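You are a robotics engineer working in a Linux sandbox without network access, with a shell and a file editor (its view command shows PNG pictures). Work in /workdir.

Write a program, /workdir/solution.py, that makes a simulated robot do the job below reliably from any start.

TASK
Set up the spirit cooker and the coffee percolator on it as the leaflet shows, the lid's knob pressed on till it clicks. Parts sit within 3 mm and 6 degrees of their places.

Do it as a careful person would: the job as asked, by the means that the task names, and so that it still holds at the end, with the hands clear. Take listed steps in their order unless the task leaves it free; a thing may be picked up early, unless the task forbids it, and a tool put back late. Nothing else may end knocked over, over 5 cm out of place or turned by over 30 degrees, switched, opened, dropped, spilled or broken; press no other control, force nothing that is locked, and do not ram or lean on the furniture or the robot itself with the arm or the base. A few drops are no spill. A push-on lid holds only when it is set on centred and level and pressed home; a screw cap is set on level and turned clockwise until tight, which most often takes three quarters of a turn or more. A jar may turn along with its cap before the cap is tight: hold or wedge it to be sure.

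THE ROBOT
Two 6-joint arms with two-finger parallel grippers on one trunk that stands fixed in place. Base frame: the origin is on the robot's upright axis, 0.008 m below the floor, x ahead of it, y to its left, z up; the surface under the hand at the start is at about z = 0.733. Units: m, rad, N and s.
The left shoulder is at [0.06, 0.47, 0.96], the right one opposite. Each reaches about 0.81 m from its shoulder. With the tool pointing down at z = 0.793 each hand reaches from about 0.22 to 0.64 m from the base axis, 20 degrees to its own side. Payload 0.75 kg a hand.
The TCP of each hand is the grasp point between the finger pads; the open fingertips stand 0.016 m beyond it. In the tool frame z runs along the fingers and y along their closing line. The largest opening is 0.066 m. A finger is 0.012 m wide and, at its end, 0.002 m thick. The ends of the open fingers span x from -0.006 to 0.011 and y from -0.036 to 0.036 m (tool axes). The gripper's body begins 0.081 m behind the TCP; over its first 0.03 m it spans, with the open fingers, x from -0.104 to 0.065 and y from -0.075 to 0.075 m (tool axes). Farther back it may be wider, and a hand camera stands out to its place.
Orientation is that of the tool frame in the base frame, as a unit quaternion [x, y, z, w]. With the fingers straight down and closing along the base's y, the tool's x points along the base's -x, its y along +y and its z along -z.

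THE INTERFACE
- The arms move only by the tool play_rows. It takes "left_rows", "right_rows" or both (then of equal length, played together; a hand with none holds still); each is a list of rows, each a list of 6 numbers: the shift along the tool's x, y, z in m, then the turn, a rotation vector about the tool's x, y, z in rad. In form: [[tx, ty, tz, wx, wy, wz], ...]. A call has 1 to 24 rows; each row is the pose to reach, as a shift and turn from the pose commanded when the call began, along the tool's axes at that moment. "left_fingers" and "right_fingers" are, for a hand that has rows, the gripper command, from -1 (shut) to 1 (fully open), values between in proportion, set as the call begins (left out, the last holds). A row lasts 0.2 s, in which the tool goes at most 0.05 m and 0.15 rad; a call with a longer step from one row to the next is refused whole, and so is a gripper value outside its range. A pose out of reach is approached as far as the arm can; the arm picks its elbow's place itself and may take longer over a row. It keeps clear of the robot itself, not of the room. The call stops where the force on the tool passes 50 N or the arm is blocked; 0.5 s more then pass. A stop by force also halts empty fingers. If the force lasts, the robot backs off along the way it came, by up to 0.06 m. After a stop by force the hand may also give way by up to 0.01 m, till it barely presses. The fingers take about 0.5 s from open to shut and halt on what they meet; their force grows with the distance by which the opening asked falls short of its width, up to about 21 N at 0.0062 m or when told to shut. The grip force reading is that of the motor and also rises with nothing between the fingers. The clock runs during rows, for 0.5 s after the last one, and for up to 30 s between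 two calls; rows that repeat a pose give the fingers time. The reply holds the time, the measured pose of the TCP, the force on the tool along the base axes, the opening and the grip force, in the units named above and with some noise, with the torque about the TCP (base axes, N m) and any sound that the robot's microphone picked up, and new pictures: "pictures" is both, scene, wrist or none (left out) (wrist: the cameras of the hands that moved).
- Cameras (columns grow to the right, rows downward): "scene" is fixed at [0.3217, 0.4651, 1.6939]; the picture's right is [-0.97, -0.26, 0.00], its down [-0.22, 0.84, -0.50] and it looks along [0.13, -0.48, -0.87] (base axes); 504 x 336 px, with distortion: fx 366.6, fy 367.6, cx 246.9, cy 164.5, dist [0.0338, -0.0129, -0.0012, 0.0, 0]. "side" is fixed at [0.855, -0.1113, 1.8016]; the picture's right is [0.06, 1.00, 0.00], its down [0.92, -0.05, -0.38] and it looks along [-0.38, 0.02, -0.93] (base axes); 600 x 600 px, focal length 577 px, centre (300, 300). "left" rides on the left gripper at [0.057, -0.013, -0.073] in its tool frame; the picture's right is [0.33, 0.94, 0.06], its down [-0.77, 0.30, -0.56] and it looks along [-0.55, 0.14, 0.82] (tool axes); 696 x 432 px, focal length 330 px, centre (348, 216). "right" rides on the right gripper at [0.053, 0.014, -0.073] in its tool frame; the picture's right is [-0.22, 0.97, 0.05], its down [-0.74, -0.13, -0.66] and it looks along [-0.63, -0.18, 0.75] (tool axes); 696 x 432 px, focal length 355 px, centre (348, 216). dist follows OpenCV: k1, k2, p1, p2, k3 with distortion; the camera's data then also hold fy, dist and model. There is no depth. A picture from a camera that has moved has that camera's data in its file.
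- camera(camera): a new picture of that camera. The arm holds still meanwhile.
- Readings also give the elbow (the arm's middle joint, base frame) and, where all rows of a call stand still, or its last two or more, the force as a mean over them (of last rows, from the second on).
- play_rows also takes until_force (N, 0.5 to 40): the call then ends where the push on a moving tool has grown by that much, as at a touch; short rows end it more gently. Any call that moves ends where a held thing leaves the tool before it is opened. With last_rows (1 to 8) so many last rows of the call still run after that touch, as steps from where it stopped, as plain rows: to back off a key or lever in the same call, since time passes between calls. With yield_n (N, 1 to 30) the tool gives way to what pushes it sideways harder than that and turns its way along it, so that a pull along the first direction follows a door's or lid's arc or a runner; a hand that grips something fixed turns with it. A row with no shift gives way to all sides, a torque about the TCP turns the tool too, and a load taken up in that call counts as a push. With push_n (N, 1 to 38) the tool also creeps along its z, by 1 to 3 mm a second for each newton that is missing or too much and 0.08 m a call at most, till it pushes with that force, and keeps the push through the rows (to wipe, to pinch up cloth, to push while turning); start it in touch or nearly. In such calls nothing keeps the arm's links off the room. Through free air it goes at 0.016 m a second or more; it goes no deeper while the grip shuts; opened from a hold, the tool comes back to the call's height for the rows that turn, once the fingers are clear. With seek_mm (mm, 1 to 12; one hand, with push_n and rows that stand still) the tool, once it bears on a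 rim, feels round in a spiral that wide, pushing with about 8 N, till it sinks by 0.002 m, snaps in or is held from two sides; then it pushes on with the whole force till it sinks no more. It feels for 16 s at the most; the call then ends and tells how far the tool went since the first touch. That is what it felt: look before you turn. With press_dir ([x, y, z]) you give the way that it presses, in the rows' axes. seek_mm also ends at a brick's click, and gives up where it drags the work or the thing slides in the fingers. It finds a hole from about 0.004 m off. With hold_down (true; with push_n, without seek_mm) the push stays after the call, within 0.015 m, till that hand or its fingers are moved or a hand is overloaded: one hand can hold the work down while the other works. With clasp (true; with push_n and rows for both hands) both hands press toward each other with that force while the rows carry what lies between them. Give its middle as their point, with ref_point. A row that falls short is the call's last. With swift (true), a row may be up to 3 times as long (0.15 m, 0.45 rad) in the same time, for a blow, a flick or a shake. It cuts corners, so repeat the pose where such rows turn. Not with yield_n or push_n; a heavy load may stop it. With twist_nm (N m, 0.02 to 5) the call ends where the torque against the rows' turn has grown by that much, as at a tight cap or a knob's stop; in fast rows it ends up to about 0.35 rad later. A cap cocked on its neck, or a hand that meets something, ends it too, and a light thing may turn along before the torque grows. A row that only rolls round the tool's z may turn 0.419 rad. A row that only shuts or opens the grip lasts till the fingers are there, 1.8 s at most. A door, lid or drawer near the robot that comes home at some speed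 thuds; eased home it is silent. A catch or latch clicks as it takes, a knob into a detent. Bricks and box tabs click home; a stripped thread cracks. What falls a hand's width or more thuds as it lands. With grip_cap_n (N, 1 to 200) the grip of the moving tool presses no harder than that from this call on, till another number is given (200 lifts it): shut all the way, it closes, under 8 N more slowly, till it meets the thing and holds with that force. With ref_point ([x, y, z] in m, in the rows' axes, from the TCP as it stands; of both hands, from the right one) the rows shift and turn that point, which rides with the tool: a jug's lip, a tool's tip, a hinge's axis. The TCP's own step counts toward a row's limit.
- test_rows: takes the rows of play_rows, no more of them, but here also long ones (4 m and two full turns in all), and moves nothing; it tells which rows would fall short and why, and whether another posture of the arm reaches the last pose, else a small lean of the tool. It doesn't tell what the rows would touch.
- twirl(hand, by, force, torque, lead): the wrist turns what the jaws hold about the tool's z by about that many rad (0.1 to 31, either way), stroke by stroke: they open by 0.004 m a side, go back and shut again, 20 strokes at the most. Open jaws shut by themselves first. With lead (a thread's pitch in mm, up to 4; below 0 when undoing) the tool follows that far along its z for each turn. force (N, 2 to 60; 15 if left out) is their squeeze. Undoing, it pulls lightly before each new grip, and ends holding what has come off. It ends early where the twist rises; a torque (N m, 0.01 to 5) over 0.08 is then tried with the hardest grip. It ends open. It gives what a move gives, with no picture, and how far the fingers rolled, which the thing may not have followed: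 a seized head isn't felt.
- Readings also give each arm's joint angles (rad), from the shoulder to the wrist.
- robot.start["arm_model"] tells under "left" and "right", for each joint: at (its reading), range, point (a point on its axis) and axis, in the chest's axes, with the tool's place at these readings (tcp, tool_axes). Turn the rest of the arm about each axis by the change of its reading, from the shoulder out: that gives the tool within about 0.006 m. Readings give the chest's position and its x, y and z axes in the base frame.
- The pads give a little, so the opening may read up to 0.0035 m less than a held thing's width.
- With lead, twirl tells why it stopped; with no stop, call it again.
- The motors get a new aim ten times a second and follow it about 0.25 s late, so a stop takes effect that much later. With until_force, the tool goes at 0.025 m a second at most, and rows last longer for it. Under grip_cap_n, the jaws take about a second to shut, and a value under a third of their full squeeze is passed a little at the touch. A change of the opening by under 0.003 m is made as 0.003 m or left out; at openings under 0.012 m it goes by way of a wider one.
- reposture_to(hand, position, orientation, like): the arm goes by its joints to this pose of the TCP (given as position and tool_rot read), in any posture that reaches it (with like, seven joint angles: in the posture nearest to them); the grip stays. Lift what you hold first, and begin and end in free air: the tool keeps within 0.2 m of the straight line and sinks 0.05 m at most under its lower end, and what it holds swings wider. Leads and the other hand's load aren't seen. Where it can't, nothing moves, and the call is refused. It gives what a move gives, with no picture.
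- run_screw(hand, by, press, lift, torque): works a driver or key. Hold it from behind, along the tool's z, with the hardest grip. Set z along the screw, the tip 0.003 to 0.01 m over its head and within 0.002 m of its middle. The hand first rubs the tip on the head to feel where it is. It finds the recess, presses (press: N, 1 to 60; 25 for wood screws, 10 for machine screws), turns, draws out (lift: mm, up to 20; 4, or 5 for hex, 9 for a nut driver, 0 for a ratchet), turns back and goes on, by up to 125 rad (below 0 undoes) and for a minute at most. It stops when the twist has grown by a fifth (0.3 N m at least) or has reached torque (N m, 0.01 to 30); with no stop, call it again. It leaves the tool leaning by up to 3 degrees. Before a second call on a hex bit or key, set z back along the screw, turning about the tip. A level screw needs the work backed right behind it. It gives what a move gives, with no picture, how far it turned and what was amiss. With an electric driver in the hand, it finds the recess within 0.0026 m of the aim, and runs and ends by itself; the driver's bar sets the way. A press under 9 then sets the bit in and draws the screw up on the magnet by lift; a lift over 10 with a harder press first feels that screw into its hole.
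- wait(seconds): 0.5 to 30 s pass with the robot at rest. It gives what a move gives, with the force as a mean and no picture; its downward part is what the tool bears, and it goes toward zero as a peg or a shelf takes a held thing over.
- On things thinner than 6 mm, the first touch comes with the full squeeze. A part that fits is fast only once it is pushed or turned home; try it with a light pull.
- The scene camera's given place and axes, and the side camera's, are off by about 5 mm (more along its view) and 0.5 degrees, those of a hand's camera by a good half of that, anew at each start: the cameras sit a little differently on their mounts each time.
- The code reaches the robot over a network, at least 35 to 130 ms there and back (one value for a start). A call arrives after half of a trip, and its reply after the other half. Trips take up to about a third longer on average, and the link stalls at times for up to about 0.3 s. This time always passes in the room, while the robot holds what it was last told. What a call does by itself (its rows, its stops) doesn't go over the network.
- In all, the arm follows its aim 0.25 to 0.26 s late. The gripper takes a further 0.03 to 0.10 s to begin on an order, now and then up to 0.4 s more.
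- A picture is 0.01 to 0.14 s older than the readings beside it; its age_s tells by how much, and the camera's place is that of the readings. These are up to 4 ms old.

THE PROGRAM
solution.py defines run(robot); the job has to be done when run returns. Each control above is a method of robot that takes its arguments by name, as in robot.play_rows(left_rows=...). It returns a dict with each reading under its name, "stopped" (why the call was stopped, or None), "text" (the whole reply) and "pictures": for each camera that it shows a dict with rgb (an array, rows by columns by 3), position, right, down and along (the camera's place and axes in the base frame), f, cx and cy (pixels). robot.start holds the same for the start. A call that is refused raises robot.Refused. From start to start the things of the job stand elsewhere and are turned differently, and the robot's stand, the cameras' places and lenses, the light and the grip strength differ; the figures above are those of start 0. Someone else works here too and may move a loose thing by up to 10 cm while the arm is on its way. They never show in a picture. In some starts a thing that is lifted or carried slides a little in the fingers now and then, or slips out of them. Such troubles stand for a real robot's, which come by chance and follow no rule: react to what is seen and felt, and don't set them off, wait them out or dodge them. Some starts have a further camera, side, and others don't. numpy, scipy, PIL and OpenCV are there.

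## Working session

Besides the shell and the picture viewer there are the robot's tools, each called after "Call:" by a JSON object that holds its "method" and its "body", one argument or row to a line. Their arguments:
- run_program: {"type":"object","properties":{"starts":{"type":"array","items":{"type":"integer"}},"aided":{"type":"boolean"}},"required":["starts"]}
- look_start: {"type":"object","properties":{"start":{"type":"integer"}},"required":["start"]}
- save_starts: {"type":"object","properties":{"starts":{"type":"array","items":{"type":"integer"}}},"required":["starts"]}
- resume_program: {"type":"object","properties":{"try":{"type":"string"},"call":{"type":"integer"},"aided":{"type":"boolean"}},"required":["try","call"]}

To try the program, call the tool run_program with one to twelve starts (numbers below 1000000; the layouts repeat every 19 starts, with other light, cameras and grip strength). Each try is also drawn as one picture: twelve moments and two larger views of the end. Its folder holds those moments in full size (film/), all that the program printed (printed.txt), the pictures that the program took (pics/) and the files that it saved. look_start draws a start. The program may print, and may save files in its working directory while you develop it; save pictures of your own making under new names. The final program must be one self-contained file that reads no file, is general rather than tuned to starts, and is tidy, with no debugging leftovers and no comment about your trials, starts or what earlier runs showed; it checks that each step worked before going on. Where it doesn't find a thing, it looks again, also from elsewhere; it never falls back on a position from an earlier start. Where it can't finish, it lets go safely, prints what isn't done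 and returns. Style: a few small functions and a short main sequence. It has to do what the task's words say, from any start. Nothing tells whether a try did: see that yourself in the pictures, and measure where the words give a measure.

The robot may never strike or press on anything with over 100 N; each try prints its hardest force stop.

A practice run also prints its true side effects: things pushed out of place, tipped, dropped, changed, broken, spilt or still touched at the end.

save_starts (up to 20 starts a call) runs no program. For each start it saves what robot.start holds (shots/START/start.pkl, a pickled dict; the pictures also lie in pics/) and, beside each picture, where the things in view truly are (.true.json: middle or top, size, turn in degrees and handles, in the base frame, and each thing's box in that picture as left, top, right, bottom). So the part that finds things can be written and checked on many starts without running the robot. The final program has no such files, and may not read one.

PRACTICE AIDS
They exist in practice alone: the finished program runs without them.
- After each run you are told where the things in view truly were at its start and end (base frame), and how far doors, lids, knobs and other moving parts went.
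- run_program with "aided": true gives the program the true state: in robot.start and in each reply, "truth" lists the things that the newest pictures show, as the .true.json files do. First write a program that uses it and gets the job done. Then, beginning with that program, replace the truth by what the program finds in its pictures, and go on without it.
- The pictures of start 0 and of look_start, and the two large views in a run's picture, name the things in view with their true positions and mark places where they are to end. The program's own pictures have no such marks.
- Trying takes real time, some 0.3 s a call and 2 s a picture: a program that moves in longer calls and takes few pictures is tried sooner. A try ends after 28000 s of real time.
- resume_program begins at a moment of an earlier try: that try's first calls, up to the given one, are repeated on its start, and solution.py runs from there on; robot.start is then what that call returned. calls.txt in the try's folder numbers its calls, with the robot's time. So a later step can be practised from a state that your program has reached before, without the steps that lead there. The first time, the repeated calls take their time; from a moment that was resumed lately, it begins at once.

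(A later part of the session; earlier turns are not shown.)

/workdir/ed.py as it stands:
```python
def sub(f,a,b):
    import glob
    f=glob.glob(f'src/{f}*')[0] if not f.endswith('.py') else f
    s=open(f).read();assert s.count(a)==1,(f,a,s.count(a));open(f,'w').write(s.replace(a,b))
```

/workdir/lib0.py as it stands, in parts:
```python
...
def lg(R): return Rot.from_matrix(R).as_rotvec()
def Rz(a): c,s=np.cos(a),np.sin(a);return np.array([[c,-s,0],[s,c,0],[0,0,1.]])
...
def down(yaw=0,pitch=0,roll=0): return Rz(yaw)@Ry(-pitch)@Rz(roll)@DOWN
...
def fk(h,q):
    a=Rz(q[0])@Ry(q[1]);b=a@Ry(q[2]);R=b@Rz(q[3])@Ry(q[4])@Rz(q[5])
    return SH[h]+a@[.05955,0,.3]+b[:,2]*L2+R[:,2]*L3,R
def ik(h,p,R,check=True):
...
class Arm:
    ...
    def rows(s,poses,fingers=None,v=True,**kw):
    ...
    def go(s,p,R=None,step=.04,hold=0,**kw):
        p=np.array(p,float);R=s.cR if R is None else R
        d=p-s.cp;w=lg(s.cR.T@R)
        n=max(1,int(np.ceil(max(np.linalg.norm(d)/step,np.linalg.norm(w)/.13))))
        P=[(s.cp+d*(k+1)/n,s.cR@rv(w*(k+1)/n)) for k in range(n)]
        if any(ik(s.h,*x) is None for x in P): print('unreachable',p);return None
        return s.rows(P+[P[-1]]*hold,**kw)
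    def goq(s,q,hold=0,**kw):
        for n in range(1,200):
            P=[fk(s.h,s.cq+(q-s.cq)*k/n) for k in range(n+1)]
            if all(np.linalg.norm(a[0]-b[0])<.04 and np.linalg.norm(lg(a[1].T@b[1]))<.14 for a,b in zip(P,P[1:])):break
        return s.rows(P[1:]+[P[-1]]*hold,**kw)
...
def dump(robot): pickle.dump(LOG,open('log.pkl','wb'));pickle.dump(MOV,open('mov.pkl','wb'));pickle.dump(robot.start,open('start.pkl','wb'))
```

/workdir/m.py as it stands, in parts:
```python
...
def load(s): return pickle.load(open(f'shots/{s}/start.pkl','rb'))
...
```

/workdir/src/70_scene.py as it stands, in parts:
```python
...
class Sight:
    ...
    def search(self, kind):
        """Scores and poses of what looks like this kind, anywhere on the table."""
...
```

View /workdir/v/a.png

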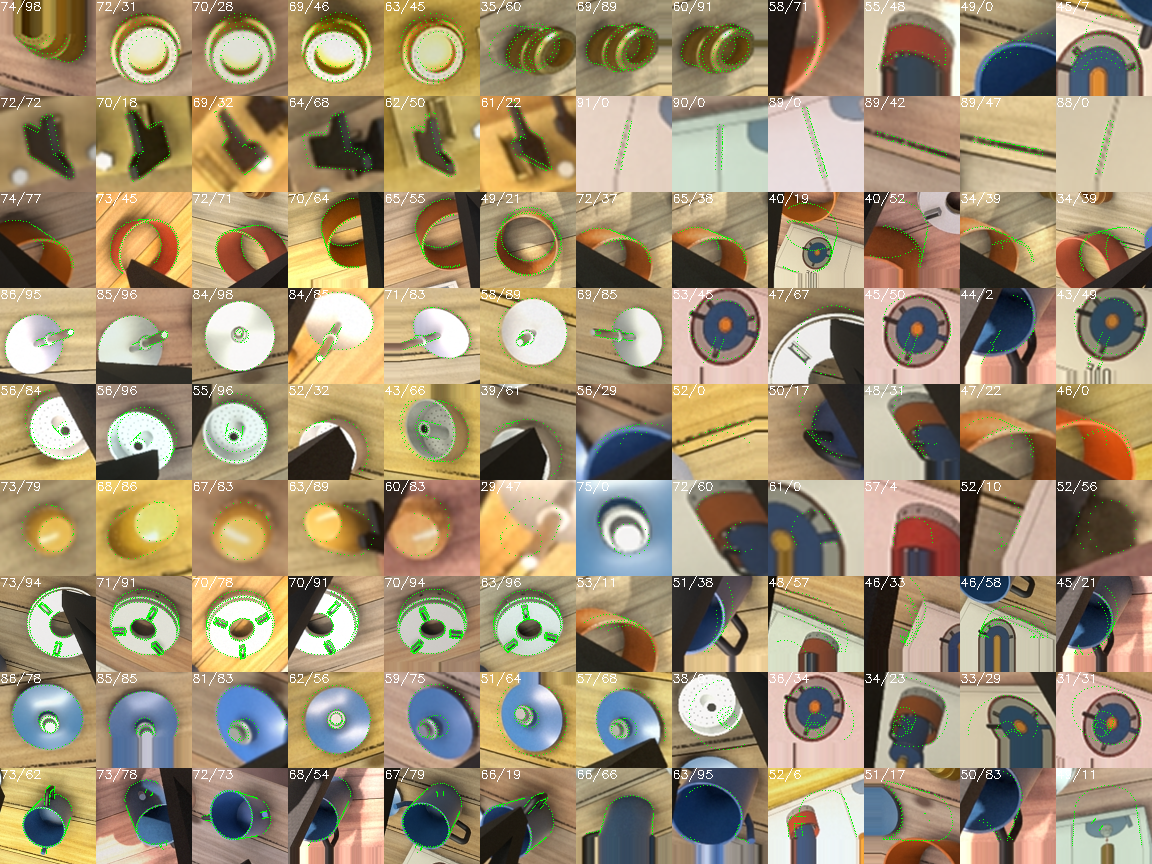

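```bash
cd /workdir
cat > x_mot.py <<'E'
def run(robot):
    try: main(robot)
    finally: dump(robot)
def main(robot):
    f=open('out.txt','w');P=lambda *a:print(*a,file=f,flush=True)
    L,R=Arm(robot,'left'),Arm(robot,'right')
    R.goq(ik('right',np.array([.33,-.42,1.03]),down()),v=False)
    L.goq(ik('left',np.array([.42,.2,.95]),down(-.6)),v=False)
    B=[]
    for z in(.75,.79):
     for yaw in(-2.2,-1.57,-1.,-.5,0,.5,1.,1.57):
      for lean in(-.6,-.3,0,.3):
        Rr=down(yaw,lean);rows=[list(np.r_[L.cR.T@(np.array(p)-L.cp),lg(L.cR.T@Rr)]) for p in([.42,.2,.9],[.42,.2,z],[.1,.2,z])]
        o=robot.test_rows(left_rows=rows);B.append((z,yaw,lean,o.get('left hand would fall short')))
    pickle.dump(B,open('body.pkl','wb'))
    q=ik('left',np.array([.43,.03,.93]),down(-.87,.25));L.goq(q,v=False);L.go(L.cp-[0,0,.04],step=.005,v=False)
    for trick in(0,1):
      for j,d,n in((0,.0006,22),(2,.0014,26),(1,.001,8),(4,.003,14),(5,.003,12),(3,.003,12)):
        for sg in((1,-1) if j!=1 else (1,)):
            q0=L.q.copy();out=[]
            for k in range(n):
                c=L.cq.copy();c[j]+=sg*d
                L.rows(([fk('left',c-[0,.006,0,0,0,0])] if trick else [])+[fk('left',c)],v=False);out.append(L.q-q0)
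            out=np.array(out)*1e3;P(trick,j,sg,d,out[:,j].round(1).tolist(),'others',out[-1].round(1))
E
cat lib0.py x_mot.py > solution.py
```

```text
(no output)
```

Call:
{"method": "run_program", "body": {
  "starts": [0],
  "aided": true
}}

```text
start 0: the program ran to its end; ended at 337 s after 428 calls; force stops 0; side effects: none; picture: runs/008_start0/film.png
truly, at the start (base frame, m): spirit cooker base middle [0.6, -0.064, 0.759], turned -32.0 degrees; brass spirit burner middle [0.416, 0.038, 0.755], turned -22.0 degrees; pot rest middle [0.423, 0.244, 0.766], turned 9.0 degrees; pot rest middle [0.414, 0.199, 0.766], turned -1.0 degrees; pot rest middle [0.417, 0.148, 0.766], turned -7.0 degrees; orange wind shield middle [0.621, 0.243, 0.766], turned -41.0 degrees; blue percolator pot middle [0.458, -0.283, 0.782], turned 153.0 degrees; percolator stem middle [0.728, -0.421, 0.778], turned 7.0 degrees; percolator basket middle [0.388, -0.44, 0.753], turned 11.0 degrees; percolator lid middle [0.517, -0.441, 0.751], turned -142.0 degrees; amber lid knob middle [0.418, -0.087, 0.745], turned -93.0 degrees
truly, at the end (base frame, m): spirit cooker base middle [0.6, -0.064, 0.759], turned -32.0 degrees; brass spirit burner middle [0.416, 0.038, 0.755], turned -22.0 degrees; pot rest middle [0.423, 0.244, 0.766], turned 9.0 degrees; pot rest middle [0.414, 0.199, 0.766], turned -1.0 degrees; pot rest middle [0.417, 0.148, 0.766], turned -7.0 degrees; orange wind shield middle [0.621, 0.243, 0.766], turned -41.0 degrees; blue percolator pot middle [0.458, -0.283, 0.782], turned 153.0 degrees; percolator stem middle [0.728, -0.421, 0.778], turned 7.0 degrees; percolator basket middle [0.388, -0.44, 0.753], turned 11.0 degrees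; percolator lid middle [0.517, -0.441, 0.751], turned -142.0 degrees; amber lid knob middle [0.418, -0.087, 0.745], turned -93.0 degrees
```

```bash
cd /workdir; D=$(ls -d runs/* | tail -1); cat $D/out.txt; python -c "
import pickle,re
for z,y,l,t in pickle.load(open('$D/body.pkl','rb')):
    m=re.search(r'row (\d): (.*?); short by ([\d.]+)',t or '');print((z,y,l),m and (m[1],m[2][-8:],round(.1+float(m[3]),3)),end='\n' if l==.3 else ' ')"
```

```text
0 0 1 0.0006 [0.3, -0.2, -0.1, -0.1, 0.2, -0.2, 0.2, 0.2, -0.1, 1.0, 1.0, 1.3, 1.8, 1.8, 1.8, 1.8, 2.7, 2.8, 2.8, 3.9, 4.2, 4.9] others [ 4.9  0.7 11.5  4.7 -3.2 -2.2]
0 0 -1 0.0006 [0.0, 0.0, 0.0, 0.0, 0.1, 0.0, 0.1, -0.0, -0.0, -0.0, -0.0, -0.3, -2.3, -2.3, -2.3, -2.3, -3.4, -3.6, -3.5, -3.5, -5.4, -5.7] others [-5.7  6.3 -6.4 -3.   2.8 -0.1]
0 2 1 0.0014 [0.0, 5.5, 5.5, 9.9, 9.9, 7.5, 4.8, 8.7, 15.3, 16.3, 25.5, 25.5, 28.2, 28.2, 26.8, 25.4, 25.4, 28.5, 28.9, 29.4, 33.7, 38.1, 38.1, 41.8, 42.4, 41.7] others [-0.7 -0.3 41.7 -0.  -3.7  2.1]
0 2 -1 0.0014 [0.4, 0.4, -0.8, -0.0, -0.0, -3.5, -3.9, -7.3, -6.1, -6.7, -10.3, -11.7, -14.6, -17.4, -16.5, -19.9, -19.1, -19.4, -21.2, -23.6, -26.0, -28.9, -29.5, -35.2, -35.8, -39.6] others [ -0.7  -0.6 -39.6  -2.5   7.9  -2.6]
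0 1 1 0.001 [-0.3, 1.0, 1.2, 1.5, 3.2, 2.4, 2.4, 1.1] others [  0.2   1.1   1.2  -0.3 -11.2   0.4]
0 4 1 0.003 [-1.6, 16.3, 16.3, 13.5, 16.5, 20.9, 31.0, 31.2, 31.2, 37.2, 37.0, 37.0, 47.2, 47.2] others [-0.2  8.  -3.1  2.3 47.2  0.9]
0 4 -1 0.003 [0.0, 0.0, -9.4, -9.4, -9.4, -8.9, -9.9, -17.3, -17.2, -30.8, -35.2, -33.7, -32.0, -35.5] others [  1.2   1.6  -4.8  -2.5 -35.5   2. ]
0 5 1 0.003 [-1.1, 5.9, 5.9, 10.8, 11.2, 11.4, 14.2, 14.2, 21.1, 27.1, 29.1, 34.0] others [ 0.1 -0.6  8.1 -1.7 -8.4 34. ]
0 5 -1 0.003 [0.0, -0.8, -6.0, -8.9, -8.9, -13.0, -13.0, -22.3, -25.1, -25.1, -30.9, -30.9] others [ -2.1  -1.2   2.    7.2  -2.  -30.9]
0 3 1 0.003 [0.0, 0.0, -1.0, 5.6, 6.5, 6.4, 13.1, 15.4, 20.0, 23.2, 23.2, 29.9] others [ 1.   0.2  1.1 29.9  0.8 -1.8]
0 3 -1 0.003 [-0.4, -0.4, -3.6, -2.5, -15.4, -15.4, -15.4, -25.1, -23.0, -27.6, -27.6, -26.4] others [  0.   -0.4  -6.  -26.4   8.1  -3.7]
1 0 1 0.0006 [0.1, 0.1, 0.8, 2.2, 3.2, 3.2, 3.3, 3.0, 4.7, 6.1, 6.4, 6.3, 6.7, 6.6, 5.9, 6.6, 6.2, 6.5, 10.3, 10.6, 11.1, 10.7] others [10.7  1.   0.8 -9.4 -0.8  3.2]
1 0 -1 0.0006 [0.7, 0.1, 0.2, -0.2, 0.2, 0.1, -1.4, -1.8, -1.8, -2.9, -3.0, -3.4, -5.6, -5.5, -5.9, -6.4, -5.6, -7.8, -9.0, -9.9, -10.3, -11.5] others [-11.5   0.2  -2.5   4.6   3.2  -8.7]
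1 2 1 0.0014 [0.5, 2.9, 2.1, 11.4, 12.4, 11.3, 13.2, 16.0, 17.0, 17.7, 17.7, 23.9, 24.2, 23.0, 24.9, 25.6, 29.3, 33.1, 34.3, 37.3, 37.7, 38.3, 39.5, 42.4, 42.4, 42.4] others [  0.4  -0.2  42.4  -0.2 -15.2   7.7]
1 2 -1 0.0014 [-3.0, -1.9, -0.9, 1.1, -7.3, -10.3, -10.9, -12.0, -15.0, -12.5, -11.6, -15.4, -14.4, -25.8, -24.0, -27.8, -26.8, -26.7, -33.0, -34.7, -35.2, -33.2, -32.0, -35.2, -32.5, -34.9] others [ -0.2   0.5 -34.9   2.    6.3   0.8]
1 1 1 0.001 [-0.9, -0.4, 0.8, 1.2, 0.8, 0.5, 2.0, 5.0] others [-0.6  5.  -3.3 -2.5 -0.6 -2.4]
1 4 1 0.003 [2.7, 10.5, 10.5, 16.4, 21.8, 18.7, 26.7, 37.6, 32.0, 31.3, 37.8, 37.5, 32.6, 35.6] others [-0.1  1.5  8.1 -3.9 35.6  3.3]
1 4 -1 0.003 [6.3, 3.1, 3.7, -6.5, -10.8, -9.4, -11.1, -7.1, -21.9, -14.6, -21.5, -20.4, -32.1, -28.9] others [  1.3  -0.  -13.6   4.  -28.9   2.4]
1 5 1 0.003 [-0.3, -1.0, 1.7, 1.6, 8.5, 8.2, 11.1, 14.3, 21.5, 20.8, 29.7, 30.3] others [-0.2  0.8  3.8 -4.5  1.7 30.3]
1 5 -1 0.003 [0.1, 0.1, -5.9, -3.3, -9.0, -19.0, -19.3, -18.5, -26.7, -24.7, -33.0, -33.7] others [  0.4  -0.5  -0.6   2.1  -4.2 -33.7]
1 3 1 0.003 [1.9, -0.0, 7.3, 7.6, 16.4, 16.5, 16.5, 23.1, 25.2, 31.8, 30.7, 30.7] others [ 0.3  0.   1.6 30.7 -1.5 -0.1]
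1 3 -1 0.003 [0.0, 0.0, -4.7, -8.6, -8.4, -8.6, -16.2, -15.2, -21.9, -23.3, -22.1, -30.6] others [ -0.9   0.5  -1.1 -30.6   0.5  -0.5]
(0.75, -2.2, -0.6) ('3', "t's body", 0.283) (0.75, -2.2, -0.3) ('3', "t's body", 0.269) (0.75, -2.2, 0) ('3', "t's body", 0.244) (0.75, -2.2, 0.3) ('3', "t's body", 0.23)
(0.75, -1.57, -0.6) ('3', "t's body", 0.251) (0.75, -1.57, -0.3) ('3', "t's body", 0.252) (0.75, -1.57, 0) ('3', "t's body", 0.252) (0.75, -1.57, 0.3) ('3', "t's body", 0.252)
(0.75, -1.0, -0.6) ('3', "t's body", 0.223) (0.75, -1.0, -0.3) ('3', "t's body", 0.234) (0.75, -1.0, 0) ('3', "t's body", 0.247) (0.75, -1.0, 0.3) ('3', "t's body", 0.26)
(0.75, -0.5, -0.6) ('3', "t's body", 0.201) (0.75, -0.5, -0.3) ('3', "t's body", 0.214) (0.75, -0.5, 0) ('3', "t's body", 0.236) (0.75, -0.5, 0.3) ('3', "t's body", 0.259)
(0.75, 0, -0.6) ('3', "t's body", 0.182) (0.75, 0, -0.3) ('3', "t's body", 0.189) (0.75, 0, 0) ('3', "t's body", 0.238) (0.75, 0, 0.3) ('3', "t's body", 0.261)
(0.75, 0.5, -0.6) ('3', "t's body", 0.198) (0.75, 0.5, -0.3) ('3', "t's body", 0.212) (0.75, 0.5, 0) ('3', "t's body", 0.226) (0.75, 0.5, 0.3) ('3', "t's body", 0.247)
(0.75, 1.0, -0.6) ('3', "t's body", 0.223) (0.75, 1.0, -0.3) ('3', "t's body", 0.233) (0.75, 1.0, 0) ('3', "t's body", 0.244) (0.75, 1.0, 0.3) ('3', "t's body", 0.257)
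(0.75, 1.57, -0.6) ('3', "t's body", 0.251) (0.75, 1.57, -0.3) ('3', "t's body", 0.251) (0.75, 1.57, 0) ('3', "t's body", 0.251) (0.75, 1.57, 0.3) ('3', "t's body", 0.251)
(0.79, -2.2, -0.6) ('3', "t's body", 0.283) (0.79, -2.2, -0.3) ('3', "t's body", 0.242) (0.79, -2.2, 0) ('3', "t's body", 0.232) (0.79, -2.2, 0.3) ('3', "t's body", 0.223)
(0.79, -1.57, -0.6) ('3', "t's body", 0.234) (0.79, -1.57, -0.3) ('3', "t's body", 0.234) (0.79, -1.57, 0) ('3', "t's body", 0.233) (0.79, -1.57, 0.3) ('3', "t's body", 0.234)
(0.79, -1.0, -0.6) ('3', "t's body", 0.221) (0.79, -1.0, -0.3) ('3', "t's body", 0.227) (0.79, -1.0, 0) ('3', "t's body", 0.236) (0.79, -1.0, 0.3) ('3', "t's body", 0.247)
(0.79, -0.5, -0.6) ('3', "t's body", 0.207) (0.79, -0.5, -0.3) ('3', "t's body", 0.21) (0.79, -0.5, 0) ('3', "t's body", 0.221) (0.79, -0.5, 0.3) ('3', "t's body", 0.24)
(0.79, 0, -0.6) ('3', "t's body", 0.191) (0.79, 0, -0.3) ('3', "t's body", 0.19) (0.79, 0, 0) ('3', "t's body", 0.199) (0.79, 0, 0.3) ('3', "t's body", 0.216)
(0.79, 0.5, -0.6) ('3', "t's body", 0.204) (0.79, 0.5, -0.3) ('3', "t's body", 0.206) (0.79, 0.5, 0) ('3', "t's body", 0.217) (0.79, 0.5, 0.3) ('3', "t's body", 0.236)
(0.79, 1.0, -0.6) ('3', "t's body", 0.22) (0.79, 1.0, -0.3) ('3', "t's body", 0.224) (0.79, 1.0, 0) ('3', "t's body", 0.232) (0.79, 1.0, 0.3) ('3', "t's body", 0.243)
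(0.79, 1.57, -0.6) ('3', "t's body", 0.234) (0.79, 1.57, -0.3) ('3', "t's body", 0.233) (0.79, 1.57, 0) ('3', "t's body", 0.231) (0.79, 1.57, 0.3) ('3', "t's body", 0.233)
```

```bash
cd /workdir && python -c "
from lib0 import *
M=pickle.load(open('runs/008_start0/mov.pkl','rb'))[4:]
A=Rz(-.87).T
for k,m in enumerate(M[:60]):
    o=m['o'];p=np.array(o['left_position']);cp,cR=fk('left',m['cq']);R=Rot.from_quat(o['left_tool_rot']).as_matrix()
    print(o['time_s'],(A@(p-cp)*1e3).round(1),(A@lg(R@cR.T)*1e3).round(0),((np.array(o['left_joint angles'])-M[0]['o']['left_joint angles'])*1e3).round().astype(int)[[0,1,3,4,5,6]],(A@o['left_force']).round(1))
E=np.array([np.r_[A@(m['o']['left_position']-fk('left',m['cq'])[0]),A@lg(Rot.from_quat(m['o']['left_tool_rot']).as_matrix()@fk('left',m['cq'])[1].T)] for m in M])*1e3
for lag in(1,2,4,8,16,32,64,128):print(lag,(E[lag:]-E[:-lag]).std(0).round(2))
"
```

```text
13.5 [2.  1.1 9.4] [ -1. -16.   1.] [0 0 0 0 0 0] [ 2.5 -0.1  2.4]
14.3 [1.6 0.7 8.6] [  0. -13.   0.] [0 0 2 0 0 0] [ 1.9 -0.3  2.6]
15.1 [1.5 0.4 8.5] [  0. -13.  -0.] [0 0 2 0 0 0] [ 1.6 -0.1  2.2]
15.9 [1.5 0.1 8.5] [  0. -13.  -1.] [0 0 2 0 0 0] [ 1.1 -0.5  2.1]
16.7 [ 1.7 -0.3  8.2] [ -1. -16.  -2.] [ 0  0  3  0 -1  0] [ 3.1 -0.8  2.3]
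17.5 [ 1.7 -0.6  8.2] [  0. -13.  -2.] [ 0  0  3  0 -1  0] [ 2.  -0.4  2.7]
18.3 [ 1.6 -1.   7.9] [ -1. -16.  -3.] [ 0  0  5  0 -3  0] [2.3 0.1 1.8]
19.1 [ 1.6 -1.3  7.8] [ -1. -16.  -3.] [ 0  0  5  0 -3  0] [ 1.5 -0.2  2.1]
19.9 [ 1.6 -1.6  7.8] [  1. -15.  -6.] [ 0  0  5  0 -3 -2] [-2.   0.5  1.6]
20.7 [ 0.7 -1.1  6.8] [  2. -12.  -6.] [-2  0  7  0 -3 -3] [ 3.  -0.2  3.1]
21.5 [ 0.7 -1.5  6.7] [  2. -12.  -7.] [-2  0  7  0 -3 -3] [2.2 0.4 2.8]
22.3 [ 0.9 -0.8  6.8] [  5. -10.  -2.] [-2  0  7 -5 -3  2] [-2.6  1.1  0.4]
23.1 [ 0.8 -0.9  6.8] [  5. -10.  -3.] [-2  0  7 -7 -3  3] [-2.5  1.1 -0.9]
23.9 [ 0.8 -1.2  6.8] [  5. -10.  -4.] [-2  0  7 -7 -3  3] [-3.5 -0.7  1.5]
24.6 [ 0.8 -1.6  6.8] [  5. -10.  -4.] [-2  0  7 -7 -3  3] [-2.6 -0.7  1.5]
25.4 [ 0.8 -1.9  6.8] [  5. -10.  -5.] [-2  0  7 -7 -3  3] [-3.4 -0.   0.5]
26.2 [ 0.5 -1.8  6.7] [  5. -10.  -5.] [-3  0  7 -7 -1  3] [-6.3 -0.5 -0.2]
27.0 [ 0.4 -2.1  6.7] [  5. -10.  -6.] [-3  0  7 -7 -1  3] [-1.1 -0.5  1.6]
27.8 [ 0.4 -2.4  6.7] [  5. -10.  -7.] [-3  0  7 -7 -1  3] [-6.3 -0.  -0.1]
28.6 [ 0.1 -2.4  6. ] [ 5. -9. -7.] [-3  0  7 -7  0  3] [-8.3 -0.3 -1.3]
29.4 [ 0.1 -2.6  6. ] [ 5. -9. -8.] [-3  0  7 -7  0  3] [-6.6  0.1 -0.1]
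30.2 [ 0.  -2.5  6. ] [ 4. -8. -6.] [-5  0  7 -7  0  3] [-5.8 -0.6  0.6]
31.0 [ 0.  -2.1  6. ] [ 4. -8. -5.] [-5  0  7 -7  0  3] [-3.6  0.   0.7]
31.9 [ 0.  -1.8  6. ] [ 4. -8. -5.] [-5  0  7 -7  0  3] [-3.6 -0.4  1.2]
32.6 [ 0.  -1.4  6. ] [ 4. -8. -4.] [-5  0  7 -7  0  3] [-2.4 -0.5  1. ]
33.4 [ 0.  -1.1  6. ] [ 4. -8. -4.] [-5  0  7 -7  0  3] [-2.9  0.1  1.3]
34.2 [ 0.1 -0.7  6. ] [ 4. -8. -3.] [-5  0  7 -7  0  3] [-2.6  0.1  1.5]
35.0 [ 0.1 -0.2  5.2] [ 5. -6. -2.] [-5  1  7 -7  0  3] [-6.   0.3  0.6]
35.8 [0.2 0.2 4.9] [ 5. -6. -2.] [-5  3  5 -7  0  3] [-8.7  0.8 -0.4]
36.6 [0.4 0.5 5.2] [ 5. -6. -1.] [-5  3  3 -7  2  3] [-8.7  0.3 -1.8]
37.4 [0.4 0.8 5.2] [ 5. -6. -0.] [-5  3  3 -7  2  3] [-9.5  0.  -0.5]
38.2 [0.4 1.1 5.2] [ 5. -6.  0.] [-5  3  3 -7  2  3] [-10.3   1.   -0.7]
39.0 [0.4 1.5 4.8] [ 5. -6.  1.] [-5  5  3 -7  2  3] [-9.2  0.4 -0.7]
39.8 [0.4 1.7 4.8] [ 5. -6.  1.] [-5  5  3 -7  2  3] [-6.8  0.3 -0.6]
40.6 [0.4 1.  4.7] [ 5. -6.  2.] [-2  5  3 -7  2  5] [-5.9 -1.2  0.4]
41.4 [0.4 1.3 4.7] [ 5. -6.  3.] [-2  5  3 -7  2  5] [-5.7  1.   0.8]
42.1 [0.4 1.7 4.7] [ 5. -6.  3.] [-2  5  3 -7  2  5] [-5.3  0.2  0.4]
43.0 [0.4 2.  4.7] [ 5. -6.  4.] [-2  5  3 -7  2  5] [-1.8 -0.4  0.1]
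43.8 [0.7 1.2 4.8] [ 3. -5.  2.] [-2  5  3 -5  2  3] [-1.6 -0.8  0.6]
44.5 [0.9 1.  4.6] [ 1. -6. -0.] [-2  5  3 -2 -1 -2] [2.5 0.1 2.1]
45.3 [0.9 1.5 4.6] [ 1. -6.  1.] [-2  5  3 -2 -1 -2] [-2.   0.3  1.1]
46.1 [0.9 1.8 4.6] [ 1. -6.  1.] [-2  5  3 -2 -1 -2] [-2.1 -0.2  0.4]
46.9 [0.7 1.1 4.4] [ 1. -6.  2.] [ 0  5  3 -2 -1  2] [-4.9  0.3 -0.2]
47.7 [0.7 1.3 4.4] [ 1. -6.  2.] [ 0  5  3 -2 -1  2] [-3.2  0.5  0.5]
48.5 [1.1 1.3 4.9] [ 1. -7.  2.] [ 0  5  3 -2 -1  2] [-1.9  0.3  1.5]
49.3 [0.9 1.1 4.4] [ 2. -8.  1.] [ 2  5  7 -3 -3  2] [3.4 0.9 1.7]
50.1 [1.3 1.1 4.8] [  2. -10.   1.] [ 2  5  7 -3 -3  2] [2.4 0.6 1.8]
50.9 [1.  0.6 3.5] [ 3. -9.  1.] [ 2  5 14 -3 -8  2] [ 3.8 -0.2  1.2]
51.7 [1.3 0.6 4. ] [  3. -10.   1.] [ 2  5 14 -3 -8  2] [3.2 0.8 2. ]
52.5 [0.7 0.5 4.7] [ 2. -5.  1.] [ 2  5 10 -2  2  2] [-2.9 -0.   1.1]
53.3 [1.5 0.5 5.2] [ 2. -7.  1.] [ 2  5 10 -2  0  2] [-1.7 -0.6  1.6]
54.1 [1.9 0.4 5.3] [  1. -11.   1.] [ 2  5 12 -2 -1  2] [3.1 0.4 1.8]
54.9 [1.2 0.5 4.1] [ 2. -9.  1.] [ 2  5 17 -2 -5  2] [3.5 0.4 1.6]
55.7 [1.5 0.6 4.2] [  2. -11.   1.] [ 2  5 19 -2 -5  2] [ 3.1 -0.2  1.1]
56.5 [0.3 0.5 1.8] [ 2. -8.  1.] [  2   5  28  -2 -12   2] [ 0.7 -0.3  0.3]
57.3 [0.7 0.5 2.3] [ 2. -9.  1.] [  2   5  28  -2 -12   2] [2.  0.3 1.2]
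58.0 [0.9 0.4 2. ] [  2. -11.   1.] [  2   5  31  -2 -14   2] [4.5 0.  1.3]
58.9 [1.3 0.4 2.4] [  2. -12.   1.] [  2   5  31  -2 -14   2] [ 3.9 -0.2  1.8]
59.6 [-0.9  0.2  2.2] [-0.  1.  1.] [ 2  5 31  0  0  2] [-6.6 -0.3 -0.4]
60.4 [-0.8  0.1  2.7] [-1.  2.  2.] [ 2  5 31  0  0  2] [-2.8 -1.2  0. ]
1 [0.59 0.38 0.62 1.85 2.98 1.51]
2 [0.71 0.49 0.89 2.18 3.62 1.8 ]
4 [0.88 0.65 1.25 2.64 4.21 2.35]
8 [1.01 0.85 1.53 3.11 4.76 3.05]
16 [1.15 1.11 1.85 3.12 5.32 3.71]
32 [1.25 1.01 2.12 3.34 5.59 3.67]
64 [1.12 1.03 2.34 3.3  5.54 4.25]
128 [1.05 1.13 2.26 3.49 4.77 3.95]
```

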